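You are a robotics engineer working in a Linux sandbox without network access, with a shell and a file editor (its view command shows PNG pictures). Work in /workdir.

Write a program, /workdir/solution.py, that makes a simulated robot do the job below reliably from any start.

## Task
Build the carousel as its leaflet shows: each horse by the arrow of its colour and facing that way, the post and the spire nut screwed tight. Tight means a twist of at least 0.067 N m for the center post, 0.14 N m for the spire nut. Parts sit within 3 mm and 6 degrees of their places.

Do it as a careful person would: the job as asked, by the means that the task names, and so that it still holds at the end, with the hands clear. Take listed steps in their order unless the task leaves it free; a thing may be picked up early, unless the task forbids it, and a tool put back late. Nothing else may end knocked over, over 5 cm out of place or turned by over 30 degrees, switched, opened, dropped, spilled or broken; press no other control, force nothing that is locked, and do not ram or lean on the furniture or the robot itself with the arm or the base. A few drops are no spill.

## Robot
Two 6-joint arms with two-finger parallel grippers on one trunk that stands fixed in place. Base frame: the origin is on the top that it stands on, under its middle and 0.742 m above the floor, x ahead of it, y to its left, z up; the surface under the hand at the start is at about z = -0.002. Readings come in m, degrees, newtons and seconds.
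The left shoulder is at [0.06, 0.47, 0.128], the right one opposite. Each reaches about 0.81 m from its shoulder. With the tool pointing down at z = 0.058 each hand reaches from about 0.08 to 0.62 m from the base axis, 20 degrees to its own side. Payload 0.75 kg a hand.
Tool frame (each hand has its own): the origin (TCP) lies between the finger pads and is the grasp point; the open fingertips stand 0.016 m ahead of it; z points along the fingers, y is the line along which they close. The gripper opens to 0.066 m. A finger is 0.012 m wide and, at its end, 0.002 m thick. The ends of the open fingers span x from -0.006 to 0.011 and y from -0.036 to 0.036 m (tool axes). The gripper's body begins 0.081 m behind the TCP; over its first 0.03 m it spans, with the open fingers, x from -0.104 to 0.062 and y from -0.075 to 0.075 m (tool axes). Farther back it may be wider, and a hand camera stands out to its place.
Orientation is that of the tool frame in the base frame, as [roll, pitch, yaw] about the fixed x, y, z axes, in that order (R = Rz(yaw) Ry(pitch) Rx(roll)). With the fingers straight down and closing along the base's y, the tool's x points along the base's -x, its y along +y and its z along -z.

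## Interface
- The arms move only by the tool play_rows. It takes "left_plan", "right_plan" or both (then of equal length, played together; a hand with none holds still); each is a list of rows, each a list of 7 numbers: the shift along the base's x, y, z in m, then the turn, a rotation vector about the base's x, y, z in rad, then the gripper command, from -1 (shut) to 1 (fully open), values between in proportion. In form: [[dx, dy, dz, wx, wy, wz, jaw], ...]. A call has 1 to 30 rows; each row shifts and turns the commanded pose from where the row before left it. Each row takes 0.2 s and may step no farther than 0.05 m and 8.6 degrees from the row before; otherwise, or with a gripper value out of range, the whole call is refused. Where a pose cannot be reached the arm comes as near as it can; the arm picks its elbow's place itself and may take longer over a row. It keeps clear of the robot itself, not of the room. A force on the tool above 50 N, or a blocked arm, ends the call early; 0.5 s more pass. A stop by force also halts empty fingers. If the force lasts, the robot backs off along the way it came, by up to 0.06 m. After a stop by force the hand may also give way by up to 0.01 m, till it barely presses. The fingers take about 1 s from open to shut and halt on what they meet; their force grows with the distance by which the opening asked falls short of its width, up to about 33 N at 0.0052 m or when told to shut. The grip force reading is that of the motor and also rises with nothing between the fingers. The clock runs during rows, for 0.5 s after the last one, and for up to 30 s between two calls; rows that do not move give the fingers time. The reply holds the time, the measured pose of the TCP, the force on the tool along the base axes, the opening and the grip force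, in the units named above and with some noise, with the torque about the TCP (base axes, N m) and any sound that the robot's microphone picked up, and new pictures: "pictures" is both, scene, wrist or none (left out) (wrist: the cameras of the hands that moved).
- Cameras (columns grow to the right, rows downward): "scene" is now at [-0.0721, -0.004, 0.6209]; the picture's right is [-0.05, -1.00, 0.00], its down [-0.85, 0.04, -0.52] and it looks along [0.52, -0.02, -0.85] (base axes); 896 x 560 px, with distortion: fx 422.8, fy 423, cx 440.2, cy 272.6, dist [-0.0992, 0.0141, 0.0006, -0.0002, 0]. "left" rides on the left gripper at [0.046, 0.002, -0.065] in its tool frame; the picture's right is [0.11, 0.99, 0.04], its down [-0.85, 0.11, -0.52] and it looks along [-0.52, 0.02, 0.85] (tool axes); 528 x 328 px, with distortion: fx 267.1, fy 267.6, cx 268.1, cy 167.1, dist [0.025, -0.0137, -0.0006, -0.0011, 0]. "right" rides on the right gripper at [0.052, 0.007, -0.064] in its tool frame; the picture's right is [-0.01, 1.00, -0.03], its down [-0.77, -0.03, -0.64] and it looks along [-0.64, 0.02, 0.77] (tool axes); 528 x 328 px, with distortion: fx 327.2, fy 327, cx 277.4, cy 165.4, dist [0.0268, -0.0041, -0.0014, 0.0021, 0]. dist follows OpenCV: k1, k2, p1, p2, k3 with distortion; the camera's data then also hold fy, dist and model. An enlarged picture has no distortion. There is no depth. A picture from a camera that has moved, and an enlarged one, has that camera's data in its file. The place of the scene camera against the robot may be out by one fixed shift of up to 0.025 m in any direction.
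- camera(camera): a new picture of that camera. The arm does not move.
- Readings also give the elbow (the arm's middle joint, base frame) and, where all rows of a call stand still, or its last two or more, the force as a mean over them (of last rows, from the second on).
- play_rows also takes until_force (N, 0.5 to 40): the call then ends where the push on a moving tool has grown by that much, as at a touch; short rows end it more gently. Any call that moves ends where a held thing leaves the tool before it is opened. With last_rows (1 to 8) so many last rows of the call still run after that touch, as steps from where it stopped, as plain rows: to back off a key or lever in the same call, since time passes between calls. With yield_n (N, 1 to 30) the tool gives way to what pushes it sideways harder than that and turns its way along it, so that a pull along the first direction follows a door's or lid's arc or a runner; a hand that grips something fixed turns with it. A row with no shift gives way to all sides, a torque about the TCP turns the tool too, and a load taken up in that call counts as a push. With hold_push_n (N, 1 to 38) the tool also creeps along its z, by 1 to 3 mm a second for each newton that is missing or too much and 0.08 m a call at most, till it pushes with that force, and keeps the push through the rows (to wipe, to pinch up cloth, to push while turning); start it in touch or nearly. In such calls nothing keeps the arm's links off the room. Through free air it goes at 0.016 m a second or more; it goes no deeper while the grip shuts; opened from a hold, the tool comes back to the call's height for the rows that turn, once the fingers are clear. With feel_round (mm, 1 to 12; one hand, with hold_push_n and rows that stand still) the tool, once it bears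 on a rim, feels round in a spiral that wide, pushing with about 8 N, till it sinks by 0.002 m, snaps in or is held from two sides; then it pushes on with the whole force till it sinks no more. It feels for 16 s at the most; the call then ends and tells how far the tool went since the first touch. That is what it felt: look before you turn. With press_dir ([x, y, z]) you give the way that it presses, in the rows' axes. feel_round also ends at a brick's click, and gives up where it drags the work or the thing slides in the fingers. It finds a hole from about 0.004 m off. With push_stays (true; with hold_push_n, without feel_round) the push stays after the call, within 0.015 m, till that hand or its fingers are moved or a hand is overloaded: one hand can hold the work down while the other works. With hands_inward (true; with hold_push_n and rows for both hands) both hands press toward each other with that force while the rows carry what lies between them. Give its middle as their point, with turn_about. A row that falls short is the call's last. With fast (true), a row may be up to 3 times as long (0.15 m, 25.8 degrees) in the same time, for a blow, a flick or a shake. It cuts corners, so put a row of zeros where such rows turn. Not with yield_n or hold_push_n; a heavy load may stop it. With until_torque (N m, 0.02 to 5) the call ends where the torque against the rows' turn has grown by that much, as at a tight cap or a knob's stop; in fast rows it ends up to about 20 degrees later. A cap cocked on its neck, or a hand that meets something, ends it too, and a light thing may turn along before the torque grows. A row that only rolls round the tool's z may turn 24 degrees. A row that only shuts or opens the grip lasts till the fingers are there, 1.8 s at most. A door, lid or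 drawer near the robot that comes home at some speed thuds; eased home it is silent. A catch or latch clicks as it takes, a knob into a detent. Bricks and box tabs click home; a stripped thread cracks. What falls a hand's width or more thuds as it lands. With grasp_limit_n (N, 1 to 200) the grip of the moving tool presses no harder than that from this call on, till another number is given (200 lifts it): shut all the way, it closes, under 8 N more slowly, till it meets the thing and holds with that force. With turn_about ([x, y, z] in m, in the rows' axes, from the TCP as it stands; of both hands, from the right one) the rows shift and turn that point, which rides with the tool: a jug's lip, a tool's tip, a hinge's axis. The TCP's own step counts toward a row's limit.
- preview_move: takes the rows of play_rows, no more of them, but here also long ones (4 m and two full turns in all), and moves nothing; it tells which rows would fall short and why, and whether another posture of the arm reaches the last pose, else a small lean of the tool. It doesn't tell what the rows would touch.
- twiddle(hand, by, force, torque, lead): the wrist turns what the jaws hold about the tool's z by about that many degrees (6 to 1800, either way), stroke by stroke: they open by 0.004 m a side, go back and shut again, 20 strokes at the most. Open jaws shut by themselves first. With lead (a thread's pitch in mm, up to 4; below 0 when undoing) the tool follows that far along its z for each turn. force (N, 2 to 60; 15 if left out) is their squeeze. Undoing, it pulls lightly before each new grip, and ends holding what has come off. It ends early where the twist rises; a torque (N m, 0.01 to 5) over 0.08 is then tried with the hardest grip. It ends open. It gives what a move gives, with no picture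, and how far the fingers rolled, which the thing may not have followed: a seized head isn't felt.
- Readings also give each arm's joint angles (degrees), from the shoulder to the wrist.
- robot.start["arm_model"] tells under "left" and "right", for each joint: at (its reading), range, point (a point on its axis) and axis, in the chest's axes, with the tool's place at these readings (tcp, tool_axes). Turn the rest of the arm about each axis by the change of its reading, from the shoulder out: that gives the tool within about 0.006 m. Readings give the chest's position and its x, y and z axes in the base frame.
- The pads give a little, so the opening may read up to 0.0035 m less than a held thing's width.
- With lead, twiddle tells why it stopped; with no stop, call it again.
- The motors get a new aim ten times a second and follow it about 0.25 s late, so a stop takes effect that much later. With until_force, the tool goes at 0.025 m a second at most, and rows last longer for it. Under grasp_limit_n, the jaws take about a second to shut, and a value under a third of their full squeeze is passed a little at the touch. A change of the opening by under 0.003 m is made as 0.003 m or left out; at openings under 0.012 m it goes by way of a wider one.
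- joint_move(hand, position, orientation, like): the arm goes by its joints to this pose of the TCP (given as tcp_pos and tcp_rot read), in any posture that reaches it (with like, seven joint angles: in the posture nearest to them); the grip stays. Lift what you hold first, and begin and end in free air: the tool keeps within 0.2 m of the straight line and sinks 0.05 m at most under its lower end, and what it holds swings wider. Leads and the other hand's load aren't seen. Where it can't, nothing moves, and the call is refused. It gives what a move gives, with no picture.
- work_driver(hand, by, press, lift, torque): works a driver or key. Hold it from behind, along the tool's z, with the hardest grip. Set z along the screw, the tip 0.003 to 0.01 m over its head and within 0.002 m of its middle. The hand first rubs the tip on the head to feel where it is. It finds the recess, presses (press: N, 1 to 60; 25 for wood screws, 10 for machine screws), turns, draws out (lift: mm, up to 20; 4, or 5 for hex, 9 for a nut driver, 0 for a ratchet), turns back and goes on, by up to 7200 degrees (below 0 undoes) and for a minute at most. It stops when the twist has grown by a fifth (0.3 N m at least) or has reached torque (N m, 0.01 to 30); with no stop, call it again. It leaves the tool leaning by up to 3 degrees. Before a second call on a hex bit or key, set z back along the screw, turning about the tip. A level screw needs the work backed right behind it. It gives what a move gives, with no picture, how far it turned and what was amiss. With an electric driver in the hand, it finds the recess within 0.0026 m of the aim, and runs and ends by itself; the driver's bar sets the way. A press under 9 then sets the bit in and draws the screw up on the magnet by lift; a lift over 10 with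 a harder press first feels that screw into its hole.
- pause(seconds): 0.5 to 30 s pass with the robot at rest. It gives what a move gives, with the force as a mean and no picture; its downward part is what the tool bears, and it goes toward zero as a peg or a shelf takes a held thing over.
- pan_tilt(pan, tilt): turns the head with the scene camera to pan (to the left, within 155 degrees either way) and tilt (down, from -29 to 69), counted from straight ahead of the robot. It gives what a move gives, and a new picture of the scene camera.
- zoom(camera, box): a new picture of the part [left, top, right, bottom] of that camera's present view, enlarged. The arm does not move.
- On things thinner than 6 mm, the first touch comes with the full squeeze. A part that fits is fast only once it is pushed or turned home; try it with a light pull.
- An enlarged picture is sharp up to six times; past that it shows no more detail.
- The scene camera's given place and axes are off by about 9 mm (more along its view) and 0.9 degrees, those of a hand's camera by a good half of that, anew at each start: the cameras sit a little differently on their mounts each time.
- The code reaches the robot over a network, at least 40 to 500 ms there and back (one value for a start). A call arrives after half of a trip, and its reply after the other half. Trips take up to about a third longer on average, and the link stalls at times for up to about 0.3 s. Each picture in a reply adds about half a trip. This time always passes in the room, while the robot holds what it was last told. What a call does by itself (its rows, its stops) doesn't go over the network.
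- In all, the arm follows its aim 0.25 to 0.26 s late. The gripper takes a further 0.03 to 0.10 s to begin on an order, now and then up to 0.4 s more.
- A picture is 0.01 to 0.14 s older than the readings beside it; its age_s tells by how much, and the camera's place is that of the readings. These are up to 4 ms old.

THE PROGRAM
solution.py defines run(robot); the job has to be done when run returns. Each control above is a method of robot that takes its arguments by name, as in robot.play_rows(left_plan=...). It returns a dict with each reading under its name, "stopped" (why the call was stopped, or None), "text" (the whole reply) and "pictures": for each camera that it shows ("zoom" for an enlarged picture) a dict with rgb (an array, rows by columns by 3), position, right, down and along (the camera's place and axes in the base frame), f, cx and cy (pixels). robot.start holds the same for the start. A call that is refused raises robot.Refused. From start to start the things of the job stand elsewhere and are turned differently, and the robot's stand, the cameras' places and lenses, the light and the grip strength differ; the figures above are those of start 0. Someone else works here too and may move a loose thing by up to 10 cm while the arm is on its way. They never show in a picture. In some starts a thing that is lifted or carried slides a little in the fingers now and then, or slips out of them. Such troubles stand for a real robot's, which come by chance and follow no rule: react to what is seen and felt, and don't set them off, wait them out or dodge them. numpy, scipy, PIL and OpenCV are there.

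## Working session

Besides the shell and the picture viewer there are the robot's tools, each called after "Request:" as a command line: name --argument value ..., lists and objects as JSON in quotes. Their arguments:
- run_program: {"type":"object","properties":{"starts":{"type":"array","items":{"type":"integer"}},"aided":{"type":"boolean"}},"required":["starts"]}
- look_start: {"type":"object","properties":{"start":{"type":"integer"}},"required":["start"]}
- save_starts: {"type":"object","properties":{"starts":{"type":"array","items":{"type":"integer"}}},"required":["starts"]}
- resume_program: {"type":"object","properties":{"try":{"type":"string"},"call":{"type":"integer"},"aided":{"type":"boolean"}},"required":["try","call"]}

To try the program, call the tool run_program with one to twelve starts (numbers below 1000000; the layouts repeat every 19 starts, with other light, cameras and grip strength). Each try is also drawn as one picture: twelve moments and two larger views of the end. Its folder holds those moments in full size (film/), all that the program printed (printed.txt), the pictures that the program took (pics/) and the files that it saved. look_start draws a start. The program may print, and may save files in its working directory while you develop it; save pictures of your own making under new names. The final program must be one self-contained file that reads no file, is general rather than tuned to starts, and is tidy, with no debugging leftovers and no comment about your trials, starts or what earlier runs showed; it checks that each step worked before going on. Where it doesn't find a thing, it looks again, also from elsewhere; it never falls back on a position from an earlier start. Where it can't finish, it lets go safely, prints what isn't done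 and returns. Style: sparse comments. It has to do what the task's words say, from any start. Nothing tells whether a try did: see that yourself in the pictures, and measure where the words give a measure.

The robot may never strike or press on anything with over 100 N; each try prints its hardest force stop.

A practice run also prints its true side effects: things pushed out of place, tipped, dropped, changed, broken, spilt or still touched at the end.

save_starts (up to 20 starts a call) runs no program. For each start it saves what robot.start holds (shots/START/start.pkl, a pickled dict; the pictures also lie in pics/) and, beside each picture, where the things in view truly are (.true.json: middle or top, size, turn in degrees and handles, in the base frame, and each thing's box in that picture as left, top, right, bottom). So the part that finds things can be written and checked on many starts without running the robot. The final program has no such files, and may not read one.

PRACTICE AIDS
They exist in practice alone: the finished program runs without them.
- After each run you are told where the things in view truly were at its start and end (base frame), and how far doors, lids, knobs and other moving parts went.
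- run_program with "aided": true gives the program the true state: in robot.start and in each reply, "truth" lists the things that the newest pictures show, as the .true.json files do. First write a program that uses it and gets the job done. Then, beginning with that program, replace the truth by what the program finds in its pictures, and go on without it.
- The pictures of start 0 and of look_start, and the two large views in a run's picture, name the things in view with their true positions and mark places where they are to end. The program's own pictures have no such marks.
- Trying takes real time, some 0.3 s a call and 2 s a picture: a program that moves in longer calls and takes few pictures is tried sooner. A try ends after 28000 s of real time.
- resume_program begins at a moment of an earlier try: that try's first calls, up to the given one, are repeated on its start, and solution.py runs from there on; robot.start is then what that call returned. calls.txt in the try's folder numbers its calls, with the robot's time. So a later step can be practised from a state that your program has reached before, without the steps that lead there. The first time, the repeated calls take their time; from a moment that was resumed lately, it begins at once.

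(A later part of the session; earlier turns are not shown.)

```bash
cd /workdir && cat src/i_bench.py src/j_calib.py src/x_dev.py
```

```text
# ---------------------------------------------------------------- the robot among the things

def aimed(eye, at, roll=0):
    """The pose of a camera that looks at a point."""
    along = unit(at - eye)
    right = unit(np.cross(along, Z))
    return pose(np.column_stack([right, np.cross(along, right), along]) @ rz(roll), eye)


def leaning(p, azimuth, lean, roll=0):
    """A tool pose with the wrist leaning toward an azimuth. Without roll, the camera is on that side too."""
    return pose(rz(azimuth) @ ry(np.pi + lean) @ rz(np.pi + roll), p)


class Bench:
    def __init__(self, robot):
        self.robot = robot
        self.arms = [Arm(robot, side) for side in ("left", "right")]
        for arm, other in zip(self.arms, self.arms[::-1]):
            arm.camera, arm.other = Camera(robot, arm.side, arm), other
        self.scene = Camera(robot, "scene")
        self.things = {name: Thing(name) for name in THINGS}
        self.arrows = dict(zip(COLOURS, range(6)))
        self.table, self.outline, self.fences = -.004, None, []
        self.calibrated = False

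    def standing(self, without=()):
        return [t for t in self.things.values() if t.found and t not in without and t.carrier not in self.arms]

    def slot(self, index, turn=0):
        return Place(self.things["base"], pose(rz(index * 60 * DEG)) @ pose(rz(np.pi / 2 + turn), 51.93 * X), 10)

    def home(self, part, short=0):
        """A part's place on the carousel, or so many millimetres short of it."""
        base, post = self.things["base"], self.things["post"]
        if part is post:
            return Place(base, pose(p=short * Z), 12 - short)
        if part.name not in STACK:
            return self.slot(self.arrows[part.name.split()[0]])
        if part.name == "drum":
            return Place(base, pose(), ROD_TOP, 104, POST, [post])
        below, height = self.things[list(STACK)[list(STACK).index(part.name) - 1]], STACK[part.name] + short
        at = pose(p=[*below.local[:2, 3] / Shape.mm, STACK[below.name]])
        marks = Shape(TIP, *[placed(piece, at) for piece in below.kind.shape.pieces])
        return Place(base, pose(p=height * Z), ROD_TOP - height, None, marks, [post, below])

    def seats(self, part):
        """The free slots or holes that take a part."""
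        seats, rack, holder = [], self.things["rack"], self.things["holder"]
        if part.name == "post":
            seats = [Place(holder, pose(p=6 * Z), 25)]
        elif part.name.endswith("horse"):
            for i, turn in itertools.product(range(6), (0, np.pi)):
                seats += [Place(rack, pose(rz(np.pi / 2 + turn), (46.1 * (i - 2.5), 0, 18.3)), 10), self.slot(i, turn)]
        taken = [t.T[:3, 3] for t in self.standing() if t.kind is part.kind]
        return [s for s in seats if s.holder.found and all(norm(s.T[:3, 3] - p) > .012 for p in taken)]

    def inland(self, P):
        """How far points lie inside the table's outline."""
        inward = unit(np.roll(self.outline, -1, 0) - self.outline)[:, ::-1] * [-1, 1]
        return np.min(P[..., :2] @ inward.T - np.sum(self.outline * inward, 1), -1)

    def limbs(self, arm, q=None):
        elbow, wrist, T = arm.kin.chain(arm.q if q is None else q)
        y = arm.gap / 2 / MM
        fingers = [box((-x, min(s * y, s * (y + t)), low), (x, max(s * y, s * (y + t)), high)) for s in (-1, 1)
                   for x, t, low, high in ((9, 5, 6, 17), (13, 9, -6, 6), (20, 16, -28, -6), (30, 27, -81, -28))]
        body = [(A, half + 3, False) for A, half, _ in HAND]
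        return stood(body + fingers, T, MM) + [rod(arm.kin.shoulder, elbow, .05), rod(elbow, wrist, .045),
                                               rod(wrist - .04 * T[:3, 2], wrist + .04 * T[:3, 2], .04),
                                               rod(elbow - .05 * Z, elbow + .05 * Z, .05)]

    def clutter(self, without=()):
        return MAST + [s for t in self.standing(without) for s in t.solids()]

    def space(self, arm, without=(), alone=False, besides=()):
        solids = self.clutter(without) + HEAD + self.fences + pedestal(arm.other) + list(besides)
        if not alone:
            solids += self.limbs(arm.other) + (arm.other.load.solids() if arm.other.load else [])
        load = balls_of(arm.load.solids(inv(arm.T) @ arm.load.T)) if arm.load else None
        return Space(arm, Solids(solids, self.table), arm.gap, load)

    def travel(self, arm, q, margin=.025):
        """Go to some joint angles round everything, if need be after getting the other arm out of the way."""
        for part in (1, 1, .4):
            space = self.space(arm)
            if space.gap(q) >= min(margin * part, self.space(arm, alone=True).gap(q)):
                corners = space.route(arm.q, q, margin * part)
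                if corners:
                    return arm.sweep(corners)
            if norm(q - self.rest(arm)) > .1:
                self.park(arm.other)
        raise Mishap(f"the {arm.side} arm has no free way")

    def rest(self, arm):
        return arm.kin.ik(leaning(arm.kin.shoulder * [1, 1.05, 1] + [.23, 0, .2], np.pi, 20 * DEG))

    def parked(self, arm):
        return norm(arm.q - self.rest(arm)) < .15

    def park(self, arm):
        if not self.parked(arm):
            self.travel(arm, self.rest(arm))

    def masks(self, arm, q, P):
        """How much of some points an arm would hide from the head."""
        return Solids(self.limbs(arm, q)).block(P, self.scene.T[:3, 3]).mean()

    def screen(self, without=()):
        """A test for points that the arms or the things hide in a view."""
        solids = Solids(self.clutter(without) + [s for arm in self.arms for s in self.limbs(arm) + pedestal(arm)]
                        + [s for arm in self.arms if arm.load and arm.load not in without for s in arm.load.solids()])
        return lambda P, view: solids.block(P, view.eye)

    def vantage(self, arm, points, rises, distances, cost=None, without=(), besides=()):
        """Joint angles from which the hand's camera sees the points, clear of everything and of some more solids."""
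        points = np.reshape(points, (-1, 3))
        at, unmount, options = points.mean(0), inv(arm.mount), []
        for azimuth, (i, rise), (k, far), roll in itertools.product(
                np.arange(0, 360, 15) * DEG, enumerate(rises), enumerate(distances), np.arange(90, 271, 45) * DEG):
            way = heading(azimuth) * np.cos(rise * DEG) + Z * np.sin(rise * DEG)
            q = arm.solve(aimed(at + far * way, at, roll) @ unmount, 8 * DEG)
            if q is not None and abs(q[3]) < 100 * DEG:
                options.append((.3 * (i + k) + .2 * norm(q[[3, 5]]) + (cost(way) if cost else 0), q, at + far * way))
        space = self.space(arm, besides=besides)
        screens = Solids(self.clutter(without) + self.limbs(arm.other) + list(besides))
        best = None
        for price, q, eye in sorted(options, key=lambda o: o[0]):
            if best and price > best[0]:
                break
            price += 4 * screens.block(points, eye).mean()
            if (not best or price < best[0]) and space.gap(q) > .025:
                best = price, q


# ---------------------------------------------------------------- calibration on the platform's marks

def slopes(f, x):
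    r = f(x)
    return r, np.array([(f(x + 1e-6 * e) - r) / 1e-6 for e in np.eye(len(x))]).T


class Calibration:
    """Finds the arms' errors, the base's place and the kit's size from hand pictures of the platform."""
    SPREAD = np.r_[.03, .03, .006, .1, .04, np.tile(np.r_[[.006] * 3, [.01] * 3, [2 * DEG] * 3, [4 * DEG] * 3,
                                                          [.1 * DEG] * 2, [.4 * DEG] * 4], 2)]

    def __init__(self, bench):
        self.bench, self.base = bench, bench.things["base"]
        self.guess = self.base.T
        self.x = np.zeros(41)
        self.x[4] = Shape.mm / MM - 1
        self.info = np.diag(self.SPREAD ** -2.)
        self.sightings = []

    def columns(self, arm):
        return np.r_[0:5, np.arange(18) + 5 + 18 * self.bench.arms.index(arm)]

    def place(self, x):
        return nudged(self.guess, np.r_[x[:3], 0, 0, x[3]])

    def misfit(self, arm, read, seen):
        """How far a sighting lies from the base's place, and how that changes with the unknowns."""
        weight = arm.kin.weight(read)

        def miss(x):
            camera = arm.kin.fk(read + x[11:17] + x[17:] * weight) @ nudged(arm.bracket, x[5:11])
            return offset(self.place(x), camera @ pose(seen[:3, :3], seen[:3, 3] * (1 + x[4])))

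        J = np.zeros((6, 41))
        r, J[:, self.columns(arm)] = slopes(miss, self.x[self.columns(arm)])
        return r, J

    def sighting(self, camera, T):
        seen = inv(camera) @ T
        return pose(seen[:3, :3], seen[:3, 3] * MM / Shape.mm)

    def weights(self, camera, spread):
        lever = np.eye(6)
        lever[:3, 3:] = np.cross(np.eye(3), self.base.T[:3, 3] - camera[:3, 3]).T
        return np.linalg.inv(spread + lever @ np.linalg.inv(stiffness(.25 * MM, .06 * DEG)) @ lever.T)

    def solve(self):
        H = np.diag(self.SPREAD ** -2.)
        g = H @ self.x
        self.strains = []
        for arm, read, seen, W in self.sightings:
            r, J = self.misfit(arm, read, seen)
            self.strains.append(r @ W @ r)
            W = W / np.sqrt(1 + r @ W @ r / 30)
            H, g = H + J.T @ W @ J, g + J.T @ W @ r
        self.x, self.info = self.x - np.linalg.solve(H, g), H
        for arm in self.bench.arms:
            arm.errors = self.x[self.columns(arm)[5:]].reshape(3, 6)
        self.base.T, Shape.mm = self.place(self.x), MM * (1 + self.x[4])

    def viewpoints(self, arm, count=60):
        random, space, middle = np.random.default_rng(1), self.bench.space(arm, alone=True), self.base.T[:3, 3]
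        found = []
        for _ in range(6000):
            azimuth, roll, rise, far = random.uniform([-np.pi, -np.pi, .6, .2], [np.pi, np.pi, 1.5, .42])
            camera = aimed(middle + far * (heading(azimuth) * np.cos(rise) + Z * np.sin(rise)), middle, roll)
            q = arm.solve(camera @ inv(arm.mount), 10 * DEG)
            if q is not None and abs(q[3]) < 70 * DEG and space.gap(q) > .055:
                J = self.misfit(arm, q, self.sighting(camera, self.base.T))[1]
                found.append((q, J.T @ self.weights(camera, np.linalg.inv(stiffness(.2 * MM, .15 * DEG))) @ J))
                if len(found) == count:
                    break
        return found

    def watch(self, arm):
        """Take one picture of the platform and learn from it. Returns whether it showed the platform."""
        camera, T = arm.camera.T, self.base.T
        J = self.misfit(arm, arm.read, self.sighting(camera, T))[1]
        spread = np.sqrt(np.diag(J @ np.linalg.solve(self.info, J.T)))
        shift, turn = spread[:3].max() + MM, spread[3:].max() + .01
        view = arm.camera.shot(T[:3, 3], .08 + 2.5 * shift)
        ray = unit(T[:3, 3] - view.eye)
        variants = [nudged(T, np.r_[min(a * shift, .02) * ray, b * turn * ray]) for a in (-1, 0, 1) for b in (-1, 0, 1)]
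        fit = seek(PLATFORM, T, view, stiffness(3 * shift, 3 * turn), 2.5 * shift, min(2 * MM, shift / 2), variants,
                   self.bench.screen([self.base]))
        trace("cal", arm.side, fit, shift * 1000, offset(T, fit.T) * 1000)
        if fit.share < .5 or fit.support < 120:
            return False
        self.sightings.append((arm, arm.read, self.sighting(camera, fit.T), self.weights(camera, fit.spread)))
        for _ in range(2):
            self.solve()
        return True

    def run(self, arm, count=9):
        choices, good = self.viewpoints(arm), 0
        for _ in range(min(2 * count, len(choices))):
            gains = [np.linalg.slogdet(self.info + H)[1] - .5 * norm(q - arm.q) for q, H in choices]
            self.bench.travel(arm, choices.pop(int(np.argmax(gains)))[0], .05)
            good += self.watch(arm)
            if good == count:
                return
        raise Mishap(f"the {arm.side} hand's camera doesn't find the platform")

import pickle,time,os,sys
np.set_printoptions(precision=2,suppress=True,linewidth=200)
LOG=[]; _N=[0]; FITS={}
def draw(fit,k=1.5,crop=True,size=420):
    out=[]
    for s,sh in zip(fit.sights,fit.shifts):
        px=s.view.project(apply(fit.T,s.P)+sh); o=np.zeros(2); kk=k; sz=tuple((s.view.size*k).astype(int))
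        if crop:
            c,w=((px.min(0)+px.max(0))/2,np.ptp(px,axis=0).max()*1.25+20) if len(px)>3 else (s.view.size/2,s.view.size[0])
            kk=size/w; o=c-w/2; sz=(size,size)
        im=cv2.warpAffine(s.view.rgb,np.array([[kk,0,-o[0]*kk],[0,kk,-o[1]*kk]]),sz,flags=cv2.INTER_CUBIC)
        w=getattr(s,'weight',np.zeros(len(px)))
        for p,a in zip((px-o)*kk,w): cv2.circle(im,tuple(np.round(p*16).astype(int)),12,(0,255,0) if a>.5 else (255,0,255),-1,cv2.LINE_AA,4)
        cv2.putText(im,'%.2f n%d'%(w.mean() if len(w) else 0,len(w)),(3,14),0,.5,(255,255,0))
        out.append(im)
    return out
def trace(*a):
    o=[]
    for x in a:
        if isinstance(x,Fit):
            _N[0]+=1; o.append('[#%d %s n%d st%.0f]'%(_N[0],' '.join('%.2f'%s for s in x.shares),x.support,x.strain))
            if x.sights and not globals().get('OFFLINE'):
                FITS[_N[0]]=dict(T=x.T,mm=Shape.mm,shifts=x.shifts,views=[dict({k:v for k,v in s.view.__dict__.items() if k not in('camera','tensors','maps')},rgb=cv2.imencode('.jpg',s.view.rgb[:,:,::-1],[1,93])[1]) for s in x.sights])
                os.makedirs('fits',exist_ok=True); im=np.hstack(draw(x)); cv2.putText(im,'#%d'%_N[0],(3,410),0,.6,(255,255,0)); cv2.imwrite('fits/%03d.jpg'%_N[0],im[:,:,::-1])
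        elif isinstance(x,float): o.append('%.2f'%x)
        else: o.append(str(x))
    print('c%d'%CALLS[0],*o,flush=True)
CALLS=[0]; WIRE=[]
class Counted:
    def __init__(s,r): s.r=r; s.start=r.start; s.Refused=r.Refused; s.truth={}; s.keep(r.start)
    def keep(s,rep):
        t=rep.get('truth') or []
        for x in (t['things'] if isinstance(t,dict) else t): s.truth[x['name']]=x
    def __getattr__(s,n):
        if n.startswith('__') or n=='r': raise AttributeError(n)
        def f(**k):
            CALLS[0]+=1; rep=getattr(s.r,n)(**k); s.keep(rep); n=='play_rows' and [trace('REPLY',l) for l in rep['text'].split('\n') if not l.startswith(('left','right','chest','head','time'))]; WIRE.append((n,k,{a:b for a,b in rep.items() if a not in('pictures','truth')})); return rep
        return f
def keep(tag,view,**more):
    v=object.__new__(View); v.__dict__.update({k:x for k,x in view.__dict__.items() if k not in('camera','tensors','maps')})
    LOG.append(dict(tag=tag,view=v.__dict__,mm=Shape.mm,**more))
def dump(): pickle.dump(FITS,open('fits.pkl','wb')); pickle.dump(LOG,open('log.pkl','wb')); pickle.dump(WIRE,open('wire.pkl','wb'))
def mmdeg(d): return d/np.r_[[MM]*3,[DEG]*3]
def truth_boxes(b):
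    th=b.robot.truth; t=th['carousel base']; Shape.mm=MM*t['size'][0]/.16; b.table=t['foot_top_z'][0]; yaw=t['yaw']*DEG
    c=np.array(t['centre'])-.008*heading(yaw+np.pi/2); c[2]=t['foot_top_z'][1]-.012
    def at(k,T): b.things[k].T=T; b.things[k].found=True
    at('base',pose(rz(yaw+120*DEG),c))
    for n,t in th.items():
        k=n.split()[-1]; R=rz(t['yaw']*DEG); p=np.r_[t['centre'][:2],t['foot_top_z'][0]]
        if k=='horse': n=n.replace(' carousel',''); at(n,pose(R,p)@pose(p=np.array([-1.5,0,10])*Shape.mm)); b.things[n].sunk=.01
        elif k=='holder': at('rack' if 'horse' in n else k,pose(R,p))
        elif k=='leaflet': at(k,pose(R@rz(np.pi/2),p)@pose(p=-t['size'][1]/2*X))
        elif k=='nut': R=R@ry(99*DEG); at(k,pose(R,np.r_[(p-R[:,2]*18.6*Shape.mm)[:2],b.table+11.7*Shape.mm]))
        elif k!='base': at(k,pose(R,p))
    b.things['post'].sunk=.025; b.outline=np.array([[0,-.6],[.65,-.6],[.65,.6],[0,.6]])

import json,glob,io
def fill_truth(robot):
    c=np.array(robot.truth['carousel base']['centre'][:2]) if 'carousel base' in robot.truth else None
    for n in range(19):
        th={}
        for f in glob.glob(f'/workdir/shots/{n+19}/pics/*.true.json')+glob.glob(f'/workdir/shots/{n}/pics/*.true.json'):
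            for t in json.load(open(f))['things']: th[t['name']]=t
        if all(norm(np.subtract(th[k]['centre'],t['centre'])[:2])<.003 for k,t in robot.truth.items() if k in th and 'horse' not in k):
            for k in th: robot.truth.setdefault(k,th[k])
            return n
class _P(pickle.Pickler):
    def persistent_id(s,o):
        if isinstance(o,Counted): return 'robot'
        if isinstance(o,type) and o.__name__=='Refused': return 'Refused'
        if isinstance(o,Kind):
            for k,v in KINDS.items():
                if v is o: return 'KINDS[%r]'%k
        if isinstance(o,(type,Shape)) or callable(o):
            for k,v in globals().items():
                if v is o and (isinstance(o,Shape) or getattr(o,'__module__','')==trace.__module__): return k
def checkpoint(b,name):
    f=open(name+'.state','wb'); _P(f).dump((b,Shape.mm,CALLS[0],b.bench.robot.truth)); f.close(); print('CHECKPOINT',name,CALLS[0],'cpu %d'%time.process_time(),flush=True)
def restore(robot,path):
    u=pickle.Unpickler(open(glob.glob('/workdir/runs/'+path+'.state')[0],'rb')); u.persistent_load=lambda k: robot if k=='robot' else getattr(robot,'Refused',Mishap) if k=='Refused' else eval(k)
    b,Shape.mm,CALLS[0],robot.truth=u.load(); return b
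```

```bash
cd /workdir && cat src/k_survey.py src/l_plan.py
```

```text
# ---------------------------------------------------------------- finding the things

# Against the table, in logarithms: red over green, blue over green, and brightness.
TINTS = {"wood": (.42, -.52, -.1), "brass": (.34, -.9, -.45), "cream": (.17, -.23, .5), "red": (.85, -.1, 0),
         "teal": (-.48, -.13, -.13), "black": (.25, -.25, -.95), "pink": (.56, -.05, .3), "green": (-.4, -.6, -.3),
         "white": (.18, -.25, .5), "blue": (-.3, .35, -.15), "yellow": (.33, -1.1, .1)}


def tints_of(view):
    r, g, b = np.moveaxis(np.log(cv2.GaussianBlur(view.rgb.astype(np.float32), (0, 0), .8) + 4), 2, 0)
    return np.dstack([r - g, b - g, (r + g + b) / 3])


def unlikeness(tints, name):
    """Shade and gloss change how bright and how deep a colour is far more than its hue."""
    d, hue = tints - TINTS[name], np.array(TINTS[name][:2])
    deep, off = d[..., :2] @ unit(hue), d[..., :2] @ (unit(hue)[::-1] * [1, -1])
    return (deep / (.03 + .28 * norm(hue))) ** 2 + (off / (.06 + .12 * norm(hue))) ** 2 + (d[..., 2] / .4) ** 2


def spin(T, about, turns):
    return [turned(T, a * Z, about) for a in turns]


def filling(shape, points, count):
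    """Points spread through a shape, and points just outside it."""
    low, high = points.min(0), points.max(0)
    P = np.random.default_rng(2).uniform(low, high, (40000, 3))
    inner = P[shape.depth(np.eye(4), P) > 0][:count]
    outer = inner.mean(0) + np.vstack([k * (inner - inner.mean(0)) for k in (1.2, 1.5)])
    return inner, outer[shape.depth(np.eye(4), outer) < -2 * MM]


class Overview:
    """A wide picture, in which colours suggest where a thing may be."""

    def __init__(self, bench, camera):
        self.bench, self.camera, self.view = bench, camera, camera.shot()
        self.px = np.stack(np.meshgrid(*[np.arange(1, n, 3.) for n in self.view.size]), -1)
        self.ground = self.view.on_level(self.px, bench.table)
        self.near = norm(self.ground[..., :2] - [.2, 0]) < .85
        tints = tints_of(self.view)
        middle = self.bare() & (norm((self.ground[..., :2] - [.27, 0]) * [2, 1]) < .4)
        seen = self.view.sample(self.px, tints)[middle if middle.sum() > 200 else self.near]
        self.cloth = np.median(seen, 0)
        self.cloth = np.median(seen[np.argsort(norm(seen - self.cloth))[:len(seen) // 2]], 0)
        self.tints = tints - self.cloth

    def bare(self):
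        """Where neither the robot nor a known thing is in the way."""
        bare, screen = self.near.copy(), self.bench.screen()
        bare[self.near] = ~np.concatenate([screen(P, self.view) for P in np.array_split(self.ground[self.near], 40)])
        return bare

    def table(self):
        tints = self.view.sample(self.px, cv2.GaussianBlur(self.tints, (0, 0), 2))
        labels = ndimage.label(ndimage.binary_opening(self.near & (norm(tints * [1, 1, .1]) < .1), iterations=2))[0]
        sizes = np.bincount(labels.ravel())
        return self.ground[(labels > 0) & (sizes[labels] > .1 * sizes[1:].max())]

    def suggest(self, thing, shape, tints, level):
        """Poses on a level, and their middles, that put a shape where the picture has its colours; the best first."""
        like = np.exp(-.5 * np.min([unlikeness(self.tints, name) for name in tints], 0)).astype(np.float32)
        bare = cv2.resize(self.bare().astype(np.float32), self.view.size) if level == self.bench.table else 1 + 0 * like
        maps = np.pad(np.dstack([np.minimum(2 * like, 1) * bare, bare])[1:-1, 1:-1], ((1, 1), (1, 1), (0, 0)))
        px = np.argwhere(cv2.GaussianBlur(maps[..., 0], (0, 0), 2) > .2)[:, ::-1]
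        px = np.random.default_rng(3).permutation(px)[:6000]
        inner, outer = filling(shape, apply(inv(thing.T), thing.points()), 150 if shape is LEAFLET else 50)
        finds = []
        for rest in thing.kind.rests if len(px) else []:
            rest = pose(rest[:3, :3], rest[:3, 3] * Shape.mm + level * Z)
            middle = apply(rest, inner.mean(0))
            at = self.view.on_level(px, middle[2])
            at = at[self.bench.inland(at) > -.03 - .2 * (shape is LEAFLET)][:1500]
            share = thing.kind.symmetry if tilt_of(rest) < .1 else 1
            for T in spin(shifted(rest, -middle), 0 * Z, np.arange(0, 360 * share + 1, 9) * DEG) if len(at) else []:
                a, b = (self.view.sample(self.view.project(at[:, None] + apply(T, P)), maps).mean(1) for P in (inner, outer))
                score = a[:, 0] / (a[:, 1] + .2) - .6 * b[:, 0] / (b[:, 1] + .2)
                finds += [(score[i], shifted(T, at[i]), at[i]) for i in np.argsort(-score)[:500] if score[i] > .12]
        finds.sort(key=lambda f: -f[0])
        apart = max(1.5 * norm(inner.std(0)[:2]), .015)
        while finds:
            score, T, middle = finds[0]
            trace("  suggest", thing.name, float(score), middle * 1000)
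            yield T, middle
            finds = [f for f in finds if norm(f[2] - middle) > apart or abs(f[1][2, :3] - T[2, :3]).max() > .1]


class Survey:
    def __init__(self, bench):
        self.bench, self.base = bench, bench.things["base"]
        self.before = None

    def fence(self, overview):
        """There may be walls, so the hands stay over the table and the robot's own feet."""
        def outline(P):
            return cv2.approxPolyDP(cv2.convexHull(P[:, :2].astype(np.float32)), .015, True)[:, 0].astype(float)

        bench, table = self.bench, overview.table()
        own = [c + .19 * heading(a) for a in np.arange(8) * np.pi / 4
               for arm in bench.arms for c in (arm.kin.shoulder - .1 * X, arm.kin.shoulder + .18 * X)]
        bench.outline, corners = outline(table), outline(np.vstack([table, own]))
        bench.fences = [s for a, b in zip(corners, np.roll(corners, -1, 0)) for s in stood(
            [box((0, -.2, -.1), (norm(b - a), 0, 1))], pose(rz(np.arctan2(*(b - a)[::-1])), [*a, 0]), 1)]

    def built(self, thing):
        """A thing's shape and colours, with the round parts that are on it if it is the base."""
        parts = [t for t in self.bench.standing() if t.carrier is thing is self.base and t.kind.is_round]
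        pieces = [placed(p, pose(t.local[:3, :3], t.local[:3, 3] / Shape.mm)) for t in parts for p in t.kind.shape.pieces]
        tints = [name for t in [thing] + parts for name in t.kind.tints] + thing.name.split()[:-1]
        return Shape(*thing.kind.shape.pieces, *pieces) if parts else thing.kind.shape, set(tints)

    def match(self, thing, view, reach, variants=None, lift=1.5 * MM):
        """Fit a thing near its present pose, to within reach."""
        screen = self.bench.screen([t for t in self.bench.things.values() if thing in (t, t.carrier)])
        shape, grain = self.built(thing)[0], MM * (1 + (np.ptp(thing.points(), axis=0)[:2].max() > .1))
        loose = stiffness([reach, reach, lift], [.02, .02, 3 if variants else .1])
        thing.T = seek(shape, thing.T, view, loose, reach, grain, variants, screen).T
        fit = Fit(shape, thing.T, [view], thing.belief(3 * MM, lift, .01, .03), 2 * grain, screen)
        trace("  match", thing.name, fit, fit.T[:3, 3] * 1000, "yaw %.0f" % (yaw_of(fit.T) / DEG))
        thing.T = fit.T
        return fit

    def read_arrows(self, view, cloth):
        """Turn the base's frame so that the black arrow comes first. Returns whether the colours were as they should be."""
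        tints, costs = tints_of(view) - cloth, np.zeros((6, 6))
        for i in range(6):
            P = apply(self.base.T @ pose(rz(i * 60 * DEG)), np.array([(63, y, 0) for y in range(-13, 11)]) * Shape.mm)
            P = P[~self.bench.screen([self.base])(P, view) & view.inside(view.project(P))]
            if len(P) > 8:
                costs[i] = [np.log1p(unlikeness(np.median(view.sample(view.project(P), tints), 0), c)) for c in COLOURS]
                trace("  arrow", np.median(view.sample(view.project(P), tints), 0), COLOURS[costs[i].argmin()])
        if costs.any(1).all() and not any(t.carrier is self.base for t in self.bench.standing()):
            places = linear_sum_assignment(costs.T)[1]
            self.bench.arrows = dict(zip(COLOURS, (places - places[0]) % 6))
        turn = np.argmin([costs[(np.array(list(self.bench.arrows.values())) + k) % 6, range(6)].sum() for k in range(6)])
        self.base.T = self.base.T @ pose(rz(turn * 60 * DEG))

    def on_level(self, thing, overview, level, tries):
        shape, tints = self.built(thing)
        for T, middle in itertools.islice(overview.suggest(thing, shape, tints, level), tries):
            thing.T = T
            if shape is LEAFLET:
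                return True
            radius = norm(thing.points() - middle).max()
            share = thing.kind.symmetry if tilt_of(T) < .1 else 1
            variants = spin(T, middle, np.arange(-np.pi * share, np.pi * share, (2 * MM + .03 * radius) / radius))
            view, lift = overview.camera.shot(middle, 1.1 * radius + .015), 1.5 * MM
            if not self.bench.calibrated:
                lift = .05 if thing is self.base else .008
                if thing is self.base:
                    variants = [shifted(V, k * (middle - view.eye)) for V in variants for k in np.linspace(-.12, .12, 9)]
            fit = self.match(thing, view, .012 + .15 * radius, variants, lift)
            if fit.share > .5 and fit.support > 45:
                if thing is self.base:
                    self.read_arrows(view, overview.cloth)
                return True
        return False

    def in_seats(self, parts, seats, overview):
        """Look for lost parts of one kind in some seats. Horses are told apart by the colours of their bodies."""
        probe, finds, views = parts[0], [], {}
        for seat in seats:
            probe.T = seat.T
            key = tuple(seat.T[:3, 3].round(3))
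            views[key] = view = views.get(key) or overview.camera.shot(probe.points(), .012)
            fit = self.match(probe, view, 4 * MM)
            if fit.share > .45 and fit.support > 40:
                body = apply(fit.T, np.array([(x, 0, 46) for x in (-14, -12, -10, 9, 11, 13)] + [(13, 0, 54), (15, 0, 59)]) * Shape.mm)
                finds.append((fit.share, key, seat, fit.T, np.median(view.sample(view.project(body), tints_of(view)), 0) - overview.cloth))
        finds = list({f[1]: f for f in sorted(finds, key=lambda f: f[0])}.values())
        costs = [[np.log1p(unlikeness(f[4], p.name.split()[0])) - 5 * f[0] if p.name in HORSES else -f[0] for f in finds] for p in parts]
        for i, k in zip(*linear_sum_assignment(np.reshape(costs, (len(parts), -1)))):
            seat, parts[i].T, parts[i].found = finds[k][2], finds[k][3], True
            parts[i].pass_to(seat.holder, seat.free)
            trace("  seated", parts[i].name, finds[k][4], float(finds[k][0]))

    def search(self, overview, names, tries=4):
        """Look for those of some things that are lost. Returns the names of those that still are."""
        bench = self.bench
        for thing in map(bench.things.get, names):
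            for holder in ("rack", "holder", "base") if bench.calibrated else ():
                seats = bench.seats(thing) + [seat for seat in thing.headed if thing.name not in HORSES]
                if not thing.found:
                    self.in_seats([t for t in bench.things.values() if t.kind is thing.kind and not t.found],
                                  [seat for seat in seats if seat.holder.name == holder], overview)
            levels = [bench.table] + [self.base.T[2, 3]] * bool(thing.headed)
            thing.found = thing.found or any(self.on_level(thing, overview, level, tries) for level in levels)
        return [name for name in names if not bench.things[name].found and name != "leaflet"]

    def first(self):
        """Find the big things roughly, with the head turned so that it sees them."""
        bench = self.bench
        for turn in (None, (0, 60), (25, 58), (-25, 58), (0, 69), (0, 48)):
            if turn:
                bench.scene.lens = View(bench.robot.pan_tilt(pan=turn[0], tilt=turn[1])["pictures"]["scene"])
            for thing in bench.things.values():
                thing.found = False
            overview = Overview(bench, bench.scene)
            self.fence(overview)
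            if self.search(overview, ["base"]):
                continue
            eye, at = overview.view.eye, self.base.T[:3, 3]
            scale = (eye[2] - bench.table) / (eye[2] - at[2] + 59 * Shape.mm)
            self.base.T, Shape.mm = shifted(self.base.T, (scale - 1) * (at - eye)), Shape.mm * scale
            if len(self.search(overview, ["leaflet", "rack", "holder", "canopy", "disc", "drum"])) < 2:
                return
        raise Mishap("the kit isn't in sight")

    def register(self):
        """Put the head's camera right by the platform, which the hands have measured."""
        scene = self.bench.scene
        view = scene.shot(self.base.T[:3, 3], .13)
        variants = [shifted(self.base.T, k * (self.base.T[:3, 3] - view.eye)) for k in (-.04, -.02, 0, .02, .04)]
        fit = seek(PLATFORM, self.base.T, view, stiffness(.03, .03), .05, 2 * MM, variants, self.bench.screen([self.base]))
        trace("scene", fit, mmdeg(offset(self.base.T, fit.T)), Shape.mm * 1000)
        if fit.share < .5:
            raise Mishap("the head and the hands don't agree on the platform")
        scene.fix = inv(scene.lens.told) @ self.base.T @ inv(fit.T) @ view.T
        self.bench.table, self.bench.calibrated = self.base.T[2, 3] - 59 * Shape.mm, True
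        for thing in self.bench.standing([self.base]):
            thing.found = False

    def recheck(self, thing):
        """Whether a thing is still where it was. What the hands measured stays, unless it has plainly shifted."""
        T = thing.T
        fit = self.match(thing, self.bench.scene.shot(thing.points(), .015), 4 * MM if thing.carrier else 8 * MM)
        seen, miss = len(fit.sights[0].P) > (120 if thing.name in HORSES else 60), offset(T, fit.T)
        if not seen or thing.carrier or fit.share < .5 or (norm(miss[:3]) < 4 * MM and norm(miss[3:]) < 3 * DEG):
            thing.T = T
        return not seen or fit.share > .42

    def refresh(self, needed, doubted=()):
        """With the arms drawn back, see what has changed, and find it again."""
        bench = self.bench
        for arm in bench.arms:
            bench.park(arm)
        overview = Overview(bench, bench.scene)
        if self.before is None:
            self.fence(overview)
        else:
            changed = (norm(cv2.GaussianBlur(overview.tints - self.before, (0, 0), 1)) > .2).astype(np.float32)
            for thing in bench.standing():
                P = apply(thing.T, np.vstack(filling(thing.kind.shape, apply(inv(thing.T), thing.points()), 100)))
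                share = overview.view.sample(overview.view.project(P), changed).mean()
                if thing.name == "leaflet":
                    thing.found = share < .1
                elif (share > .05 or thing in doubted) and (thing.carrier is None or thing.carrier.found) and not self.recheck(thing):
                    thing.found = False
                    thing.pass_to(None)
        self.before = overview.tints
        self.search(overview, THINGS)
        for spot in [t.T[:3, 3] for t in needed if t.headed] + [(x, y, 0) for x in (.4, .18) for y in (0, .3, -.3)]:
            for arm in sorted(bench.arms, key=lambda a: norm(a.kin.shoulder - spot)):
                q = None if all(t.found for t in needed) else bench.vantage(arm, [*spot[:2], .07], (80, 60, 45), (.3, .36))
                if q is not None and not arm.load:
                    arm.grip(Arm.OPEN)
                    bench.travel(arm, q, .04)
                    self.search(Overview(bench, arm.camera), THINGS, 2)
                    bench.park(arm)
        for thing in needed:
            if not thing.found:
                raise Mishap(f"the {thing.name} isn't to be found")


# ---------------------------------------------------------------- choosing hands and grasps

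LEANS = np.array([0, 10, 20, 30, 40, 50, 62, 75, 90, 105, 120]) * DEG
AZIMUTHS = np.arange(0, 360, 15) * DEG
REGRASP = 3.


def beyond(excess, scale):
    return (max(excess, 0) / scale) ** 2


def awkwardness(arm, q):
    """A stretched arm is sloppy, and a wrist that is straight or far turned leaves no room for corrections."""
    return (beyond(60 * DEG + arm.kin.bend - q[2], 20 * DEG) + beyond(abs(q[4] - 72 * DEG) - 36 * DEG, 15 * DEG)
            + beyond(abs(q[3]), 130 * DEG) + beyond(abs(q[5]) - 110 * DEG, 70 * DEG))


class Planner:
    def __init__(self, bench, part):
        self.bench, self.part = bench, part
        self.spaces = [Space(arm, bench.space(arm, [part], alone=True).solids, part.kind.opening) for arm in bench.arms]
        own, balls = Solids(part.solids(np.eye(4))), self.spaces[0].balls
        grasps = {(i, roll, k): Grasp(part.kind, AZIMUTHS[k], LEANS[i], roll * np.pi)
                  for i, roll, k in np.ndindex(len(LEANS), 2, len(AZIMUTHS))}
        self.grasps = {key: g for key, g in grasps.items() if own.gap(apply(g.T, balls[:, :3]), balls[:, 3]) > 1.5 * MM}

    def price(self, space, T, tool, back, free):
        """How bad it is to take the part from a pose, or to leave it there, with the tool like that."""
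        arm = space.arm
        qs = list(itertools.takewhile(lambda q: q is not None, map(arm.solve, [tool, shifted(tool, (free + .015) * Z), tool @ back])))
        if len(qs) < 3 or np.ptp(qs, axis=0).max() > 75 * DEG:
            return np.inf
        tips, rest = space.gaps(qs[0])
        if tips < .5 * MM or rest < 2 * MM or (rest := min(rest, space.gaps(qs[1])[1], space.gaps(qs[2])[1])) < 2 * MM:
            return np.inf
        return (max(awkwardness(arm, q) for q in qs) + beyond(4 * MM - tips, 3 * MM) + beyond(15 * MM - rest, 7 * MM)
                + .5 * self.bench.masks(arm, qs[1], T[:3, 3] + np.outer([free, free + .012], Z)))

    def prices(self, T, free):
        """For each arm, lean, roll and azimuth."""
        prices = np.full((2, len(LEANS), 2, len(AZIMUTHS)), np.inf)
        for (side, space), (key, grasp) in itertools.product(enumerate(self.spaces), self.grasps.items()):
            prices[side][key] = self.price(space, T, T @ grasp.T, grasp.back, free) + beyond(LEANS[key[0]], 80 * DEG)
        return prices

    def relays(self):
        """Places where the part can wait for another grasp: free seats, or clear spots on the table."""
        bench, part = self.bench, self.part
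        places = bench.seats(part)
        rests = [T for T in part.kind.rests if (not places if tilt_of(T) < .1 else tilt_of(part.T) > 1 or part.carrier in bench.arms)]
        P = np.array([(x, y, bench.table + .015) for x in np.arange(.05, .55, .02) for y in np.arange(-.4, .41, .02)])
        solids = Solids(bench.clutter([part]) + pedestal(bench.arms[0]) + pedestal(bench.arms[1]))
        room = np.min([solids.distances(P).min(1), solids.distances(P + .06 * Z).min(1), bench.inland(P)], 0)
        room[solids.block(P, bench.scene.T[:3, 3]) | ~bench.scene.covers(P, 30)] = 0
        left, right = (np.abs(norm((P - arm.kin.shoulder)[:, :2]) - .4) for arm in bench.arms)
        for rest in rests:
            rest = pose(rest[:3, :3], rest[:3, 3] * Shape.mm)
            points = apply(rest @ inv(part.T), part.points()) * [1, 1, 0]
            spare = room - norm(points - points.mean(0)).max()
            for i in {np.argmax(np.minimum(spare, .07) - .3 * far - (spare < .02)) for far in (left, right, np.maximum(left, right))}:
                if spare[i] > .02:
                    T = shifted(rest, P[i] - .015 * Z - points.mean(0))
                    places += [Place(None, V) for V in spin(T, P[i], np.arange(0, 6, 1.57 if tilt_of(T) > .1 else 6))]
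        return places

    def leg(self, a, b):
        """The best way between two places with these prices: its price, arm, grasp and the part's turn on arrival."""
        both = np.array([a + np.roll(b, -n, -1) for n in range(len(AZIMUTHS) if self.part.kind.is_round else 1)])
        turn, side, *key = np.unravel_index(both.argmin(), both.shape)
        return both.min(), self.bench.arms[side], self.grasps.get(tuple(key)), AZIMUTHS[turn]

    def leg_in_hand(self, place):
        arm = self.part.carrier
        space, turns = self.spaces[self.bench.arms.index(arm)], AZIMUTHS if self.part.kind.is_round else [0]
        prices = [self.price(space, place.T, place.T @ pose(rz(a)) @ inv(self.part.local), arm.grasp.back, place.free) for a in turns]
        return min(prices), arm, arm.grasp, turns[np.argmin(prices)]

    def way(self, goal):
        """The first leg of the best way to a place: the arm, its grasp, the part's turn on arrival, and where it ends."""
        part, held = self.part, self.part.carrier in self.bench.arms
        places, prices = [None, goal], [None if held else self.prices(part.T, part.sunk)]
        for direct in (True, False):
            places += [] if direct else self.relays()
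            prices += [self.prices(place.T, place.free) for place in places[len(prices):]]
            legs, costs = {}, np.zeros((len(places),) * 2)
            for i, j in itertools.product(range(len(places)), range(1, len(places))):
                legs[i, j] = self.leg_in_hand(places[j]) if prices[i] is None else self.leg(prices[i], prices[j])
                costs[j, i] = legs[i, j][0] + REGRASP
            totals, after = dijkstra(costs, indices=1, return_predecessors=True)
            if totals[0] < 2.2 * REGRASP:
                break
        if np.isinf(totals[0]):
            raise Mishap(f"no hand can bring the {part.name} to its place")
        trace("plan", part.name, totals[0] - REGRASP, legs[0, after[0]][1].side, "lean %d" % round(180 - tilt_of(legs[0, after[0]][2].T) / DEG), "relay" * int(after[0] > 1))
        return *legs[0, after[0]][1:], places[after[0]]

    def strokes(self):
        """The arm, lean, roll and the first and last azimuth for turning the upright part clockwise."""
        prices = self.prices(pose(p=self.part.T[:3, 3]), -.01)
        options = [(prices[side, i, roll, k - np.arange(count + 1)].max() + 6 / count + count * LEANS[i] ** 2 / 4,
                    side, LEANS[i], roll * np.pi, AZIMUTHS[k], AZIMUTHS[k] - AZIMUTHS[count])
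                   for side, i, roll, k in np.argwhere(prices < 10) for count in range(2, 11)]
        price, side, *stroke = min(options, default=(np.inf, 0))
        if np.isinf(price):
            raise Mishap(f"no hand can turn the {self.part.name}")
        trace("strokes", price, side, np.array(stroke) / DEG)
        return self.bench.arms[side], *stroke
```

```bash
cd /workdir && cat src/m_work.py; cat sub.py pl.sh fv.py
```

```text
# ---------------------------------------------------------------- taking, placing and screwing

class Watch:
    """Cameras trained on a place. Each is tied to the place's marks, so that they all agree there."""

    def __init__(self, bench, place, part):
        self.bench, self.place, self.part = bench, place, part
        self.on_rod = len(place.marked) > 1
        self.cameras, self.ties = [bench.scene], {}

    @property
    def mouth(self):
        return self.place.T[:3, 3] + self.place.free * Z

    def post(self, arm, poses):
        """Bring the other hand's camera to where it sees the place from the side, while an arm works in some poses."""
        bench, other, path = self.bench, arm.other, arm.path(poses)
        solids = [s for q in path for s in bench.limbs(arm, q)]
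        if arm.load:
            solids += self.part.solids(shifted(poses[-1] @ self.part.local, .03 * Z))
        points = self.mouth + np.outer([-.004 if self.on_rod else -.009, 0, .012], Z)
        eye = (poses[-1] @ arm.mount if bench.masks(arm, path[-1], points) > .5 else bench.scene.T)[:3, 3]
        first = unit((eye - self.mouth) * [1, 1, 0])
        if other.opening < Arm.OPEN:
            bench.park(other)
            other.grip(Arm.OPEN)
        q = bench.vantage(other, points, (8, 16, 26) if self.on_rod else (22, 32, 44), (.2, .24, .29, .36),
                          lambda way: 1.5 * abs(way @ first), [self.part] + self.place.marked, solids)
        if q is not None:
            bench.travel(other, q)
            self.cameras = [bench.scene, other.camera]
        self.views(self.cameras, self.mouth)

    def views(self, cameras, points):
        points = np.vstack([self.mouth + .035 * np.array([X, -X, Y, -Y, -Z]), points])
        holder, views = self.place.holder, [camera.shot(points, .006) for camera in cameras]
        for view in views:
            told, *tie = self.ties.get(view.camera, [0])
            if np.allclose(told, view.T, atol=2e-4):
                view.T, view.slack = tie
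            else:
                view.loosen(.8 * MM if view.camera.arm else 3 * MM)
        if holder:
            belief = holder.belief(1.5 * MM, .01 * MM, 1e-4, 1e-4 if self.on_rod else .03)
            for reach in (4 * MM, 9 * MM):
                fit = Fit(self.place.marks, holder.T, views, belief, reach, self.bench.screen(self.place.marked))
                trace("  marks", fit, mmdeg(offset(holder.T, fit.T))[[0, 1, 5]], *fit.shifts * 1000)
                if fit.share > .55 or fit.count < 40:
                    break
            if fit.share < .42 and fit.count >= 40:
                raise Mishap(f"the {holder.name} isn't where it was")
            holder.T = fit.T
            for view, shift, slack in zip(views, fit.shifts, fit.slacks):
                view.T, view.slack = shifted(view.T, -shift), slack
                self.ties[view.camera] = view.camera.T, view.T, view.loosen(.12 * MM).slack
        return views

    def gauge(self, *more, doubt=3 * MM):
        """Measure the part, with more cameras if given. Returns how far it is beside its place, and how far above."""
        part, shape = self.part, self.part.kind.shape
        views = self.views(self.cameras + list(more), part.points())
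        belief, screen = part.belief(doubt, doubt, 12 * doubt, 16 * doubt), self.bench.screen([part])
        fit = Fit(shape, part.T, views, belief, 4 * MM, screen)
        if part.carrier in self.bench.arms and (doubt > 3 * MM or fit.share < .55):
            tool = part.carrier.T @ pose(p=part.carrier.grasp.pinch)
            slid = [turned(part.T, a * DEG * tool[:3, 1], tool[:3, 3]) for a in range(-24, 25, 3)]
            belief, view = part.belief(.01, .01, .3, .3), max(fit.sights, key=lambda s: len(s.P)).view
            start = seek(shape, part.T, view, belief, .012, MM, slid, screen, 2).T
            fit = max(fit, Fit(shape, part.T, views, belief, 5 * MM, screen, start), key=lambda f: f.share + .04 * (f is fit))
        trace("  gauge", fit, mmdeg(offset(part.T, fit.T)), "at", mmdeg(offset(self.place.T, fit.T))[:3], "tilt %.1f" % (tilt_of(fit.T) / DEG))
        if fit.share < .42 or fit.support < 25:
            raise Mishap(f"the {part.name} isn't where it should be")
        part.T = fit.T
        miss = part.T[:3, 3] - self.place.T[:3, 3]
        return norm(miss[:2]), miss[2]


def locate(bench, arm, part):
    """Measure a part from the hand that is about to take it."""
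    views = [arm.camera.shot(part.points(), .02).loosen(0), bench.scene.shot(part.points(), .02).loosen(3 * MM)]
    belief, screen = part.belief(6 * MM, 1.5 * MM, .02, .1), bench.screen([part])
    fit = seek(part.kind.shape, part.T, views[0], belief, .012, MM, hidden=screen)
    fit = Fit(part.kind.shape, part.T, views, belief, 3 * MM, screen, fit.T)
    trace("  locate", fit, mmdeg(offset(part.T, fit.T)), fit.shifts[1] * 1000)
    if fit.shares[0] < .45 or fit.support < 30:
        raise Mishap(f"the {part.name} isn't where it was")
    part.T = fit.T


def take(bench, arm, part, grasp):
    arm.grip(part.kind.opening)
    bench.travel(arm, arm.path([part.T @ grasp.T @ grasp.back])[0])
    locate(bench, arm, part)
    T, arm.grasp = part.T @ grasp.T, grasp
    arm.glide(T @ pose(p=-.02 * Z))
    arm.settle(T @ pose(p=-.02 * Z), grasp.pinch, 1.5 * MM, 2.5 * MM)
    arm.glide(T, 3 * MM)
    arm.settle(T, grasp.pinch, .8 * MM, 1.2 * MM)
    arm.grip(0)
    trace("  gap %.1f" % (arm.gap * 1000), mmdeg(offset(T, arm.T)))
    if not part.kind.fills(arm.gap):
        arm.grip(part.kind.opening)
        raise Mishap(f"the fingers missed the {part.name}")
    lift, arm.load = part.sunk + .015, part
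    part.pass_to(arm, part.sunk)
    arm.glide(shifted(arm.T, lift * Z), 2.5 * MM, free=False)
    part.sunk = 0.


def release(arm, place):
    part, arm.load = arm.load, None
    part.pass_to(place.holder, place.free)
    arm.grip(part.kind.opening)
    arm.glide(arm.T @ arm.grasp.back, 4 * MM)
    arm.grasp = None


def put(bench, arm, place, turn):
    """Bring a held part to a place. It is dipped in, and lifted and aimed anew while it lands on the rim."""
    part = arm.load
    watch = Watch(bench, place, part)

    def tool(height, aside=0):
        return shifted(place.T @ pose(rz(turn)) @ inv(part.local), height * Z + aside)

    if place.holder:
        watch.post(arm, [tool(0), tool(place.free + .014)])
    bench.travel(arm, arm.path([tool(place.free + .014)])[0], .02)
    if place.holder and bench.parked(arm.other):
        watch.post(arm, [tool(0), tool(place.free + .014)])
    aside, above = watch.gauge(arm.camera, doubt=4 * MM)
    if aside > 3 * MM:
        arm.glide(tool(max(above, place.free + .008)), 3 * MM)
    for attempt in range(12 * bool(place.holder)):
        part.sunk = place.free - place.entry + 6 * MM
        guess = .7 * MM * heading(2.4 * attempt) * (attempt > 3)
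        if aside > .5 * MM or attempt % 2 == 0:
            arm.glide(tool(place.entry + 3.5 * MM, guess), 3 * MM, free=above > place.free + 5 * MM)
            arm.settle(tool(place.entry + 3.5 * MM, guess), part.local[:3, 3], .6 * MM, 2 * MM)
        arm.glide(tool(max(place.entry - 6 * MM, -2.5 * MM), guess), 2 * MM, free=False)
        aside, above = watch.gauge(arm.camera)
        if above < max(place.entry - 2.5 * MM, .7 * place.entry) and aside < min(3 * MM, place.entry):
            break
    else:
        if place.holder:
            raise Mishap(f"the {part.name} doesn't go in")
    for push in (1.5 * MM, 4 * MM, 7 * MM):
        part.sunk = place.free
        arm.glide(tool(-push), 2.5 * MM, free=False)
        if not place.holder or watch.gauge()[1] < (2 * MM if watch.on_rod else MM):
            break
    release(arm, place)
    if place.holder:
        watch.gauge(arm.camera, doubt=MM)


def screw(bench, part, pitch, torque):
    """Turn a part down its thread stroke by stroke, pressing lightly, till it is home and takes the torque."""
    arm, lean, roll, first, last = Planner(bench, part).strokes()
    watch, grasp = Watch(bench, bench.home(part), part), Grasp(part.kind, first, lean, roll)

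    def tool(azimuth):
        return pose(p=part.T[:3, 3]) @ Grasp(part.kind, azimuth, lean, roll).T

    def turn(a, b):
        sunk = (apply(arm.T, grasp.pinch) - apply(tool(a), grasp.pinch)) * Z
        arm.press(grasp.pinch, 1, [shifted(tool(x), sunk) for x in between(a, b, int((a - b) / (6.5 * DEG)) + 1)])
        trace("  turn", (apply(arm.T, grasp.pinch) - apply(tool(0), grasp.pinch)) * 1000, "tq %.2f" % arm.torques[5], "gap %.1f" % (arm.gap * 1000))
        return arm.torques[5] - .7 * Arm.FRICTION[5]

    watch.post(arm, [tool(a) for a in np.linspace(last, first, 4)])
    arm.grip(part.kind.opening)
    bench.travel(arm, arm.path([tool(first) @ grasp.back])[0])
    heights, twists, tight = [watch.gauge(arm.camera)[1]], [], False
    arm.grasp, lap = grasp, int(2 * np.pi / (first - last)) + 1
    arm.glide(tool(first), 4 * MM)
    while not tight:
        arm.settle(tool(first), grasp.pinch, MM, 1.5 * MM)
        arm.grip(0)
        if part.kind.fills(arm.gap):
            stops = np.linspace(first, last, 2 if heights[-1] > .9 * pitch else int((first - last) / (12 * DEG)) + 1)
            for a, b in zip(stops, stops[1:]):
                twists.append(turn(a, b))
                tight = len(stops) > 2 and (twists[-1] > torque + .14 or min([0, 0, *twists][-3:]) > torque + .02)
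                if tight:
                    break
        arm.grip(part.kind.opening)
        if not tight:
            arm.follow(arm.path([tool(x) for x in between(last, first, int((first - last) / (8 * DEG)) + 1)]))
        heights.append(watch.gauge(doubt=MM)[1])
        if len(heights) > 2 * lap and heights[-2 * lap] - heights[-1] < .5 * pitch:
            break
    arm.glide(arm.T @ grasp.back, 4 * MM)
    arm.grasp = None
    trace("screwed", tight, heights[-1] * 1000, np.array(twists[-8:]))
    if heights[-1] > MM or not (tight or np.mean(np.sort(twists)[-5:]) > torque + .02):
        raise Mishap(f"the {part.name} doesn't get tight")


# ---------------------------------------------------------------- the job

STEPS = ["post", *HORSES, *STACK]
THREADS = {"post": (4.4, 1.25 * MM, .067), "nut": (7.1, MM, .14)}  # where it starts, its pitch and the torque


class Job:
    def __init__(self, robot):
        self.bench = Bench(robot)
        self.survey = Survey(self.bench)
        self.troubles = Mishap, robot.Refused
        self.done = []

    def retry(self, step, *args, tries=6):
        for attempt in range(tries):
            try:
                return step(*args)
            except self.troubles as trouble:
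                trace("MISHAP", trouble)
                self.back_off()
                if attempt == tries - 1:
                    raise
                print(f"Trying again: {trouble}.")

    def back_off(self):
        """Draw the hands out of the work, and note a part that has left the fingers."""
        for arm in self.bench.arms:
            arm.grip(arm.opening)
            part = arm.load
            if part and arm.gap < part.kind.width * Shape.mm / 3:
                part.pass_to(None)
                arm.load, part.found = None, False
                arm.grip(part.kind.opening)
            if arm.grasp:
                T = shifted(arm.T, (part.sunk + .012) * Z) if arm.load else arm.T @ arm.grasp.back
                if arm.solve(T, 0) is not None:
                    arm.glide(T, 3 * MM, free=False)
            if arm.load:
                part.sunk = 0.
            else:
                arm.grasp = None

    def prepare(self):
        bench = self.bench
        for arm in bench.arms:
            bench.park(arm)
        self.survey.first()
        calibration = Calibration(bench)
        for arm in bench.arms:
            calibration.run(arm)
            bench.park(arm)
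        self.survey.register()

    def install(self, part):
        bench, base = self.bench, self.bench.things["base"]
        start, *thread = THREADS.get(part.name, [0])
        for _ in range(4):
            self.survey.refresh([base, part], [base, part.carrier, part])
            if not bench.home(part).holds(part, (start + 2.5) * MM):
                goal = bench.home(part, start)
                arm, grasp, turn, place = Planner(bench, part).way(goal)
                if not arm.load:
                    take(bench, arm, part, grasp)
                part.headed = [goal]
                put(bench, arm, place, turn)
            if bench.home(part).holds(part, (start + 2.5) * MM):
                if thread:
                    screw(bench, part, *thread)
                return self.done.append(part.name)
        raise Mishap(f"the {part.name} doesn't sit right")

    def build(self):
        self.retry(self.prepare, tries=3)
        checkpoint(self, "cal")
        self.go_on()

    def go_on(self):
        for name in STEPS[len(self.done):]:
            self.retry(self.install, self.bench.things[name])
            checkpoint(self, name.split()[0])
        for arm in self.bench.arms:
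            self.bench.park(arm)
def sub(f,a,b):
    f=f if '.' in f else __import__('glob').glob('/workdir/src/'+f+'_*')[0]
    s=open(f).read(); assert s.count(a)==1,(f,s.count(a),a); open(f,'w').write(s.replace(a,b))
def cut(f,a,z,b):
    f=f if '.' in f else __import__('glob').glob('/workdir/src/'+f+'_*')[0]
    s=open(f).read(); i=s.index(a); j=s.index(z,i+1) if z else len(s); open(f,'w').write(s[:i]+b+s[j:])
# pl.sh RUN START : printed log, squeezed
sed -E 's/ +/ /g; s/\[ /[/g; s/ \]/]/g' runs/$(printf %03d $1)_start$2/printed.txt
import sys,glob,cv2,numpy as np
# fv.py RUN START ids... -> v/a.png
d=glob.glob('runs/%03d_start%s'%(int(sys.argv[1]),sys.argv[2]))[0]; ims=[]
for n in sys.argv[3:]:
    im=cv2.imread(d+'/fits/%03d.jpg'%int(n)); ims+=np.split(im,im.shape[1]//420,1)
c=min(len(ims),4 if len(ims)<=12 else 6)
while len(ims)%c: ims.append(ims[0]*0)
im=np.vstack([np.hstack(ims[i:i+c]) for i in range(0,len(ims),c)])
if im.shape[1]>1700: im=cv2.resize(im,None,fx=1700/im.shape[1],fy=1700/im.shape[1],interpolation=cv2.INTER_AREA)
cv2.imwrite('v/a.png',im)
```

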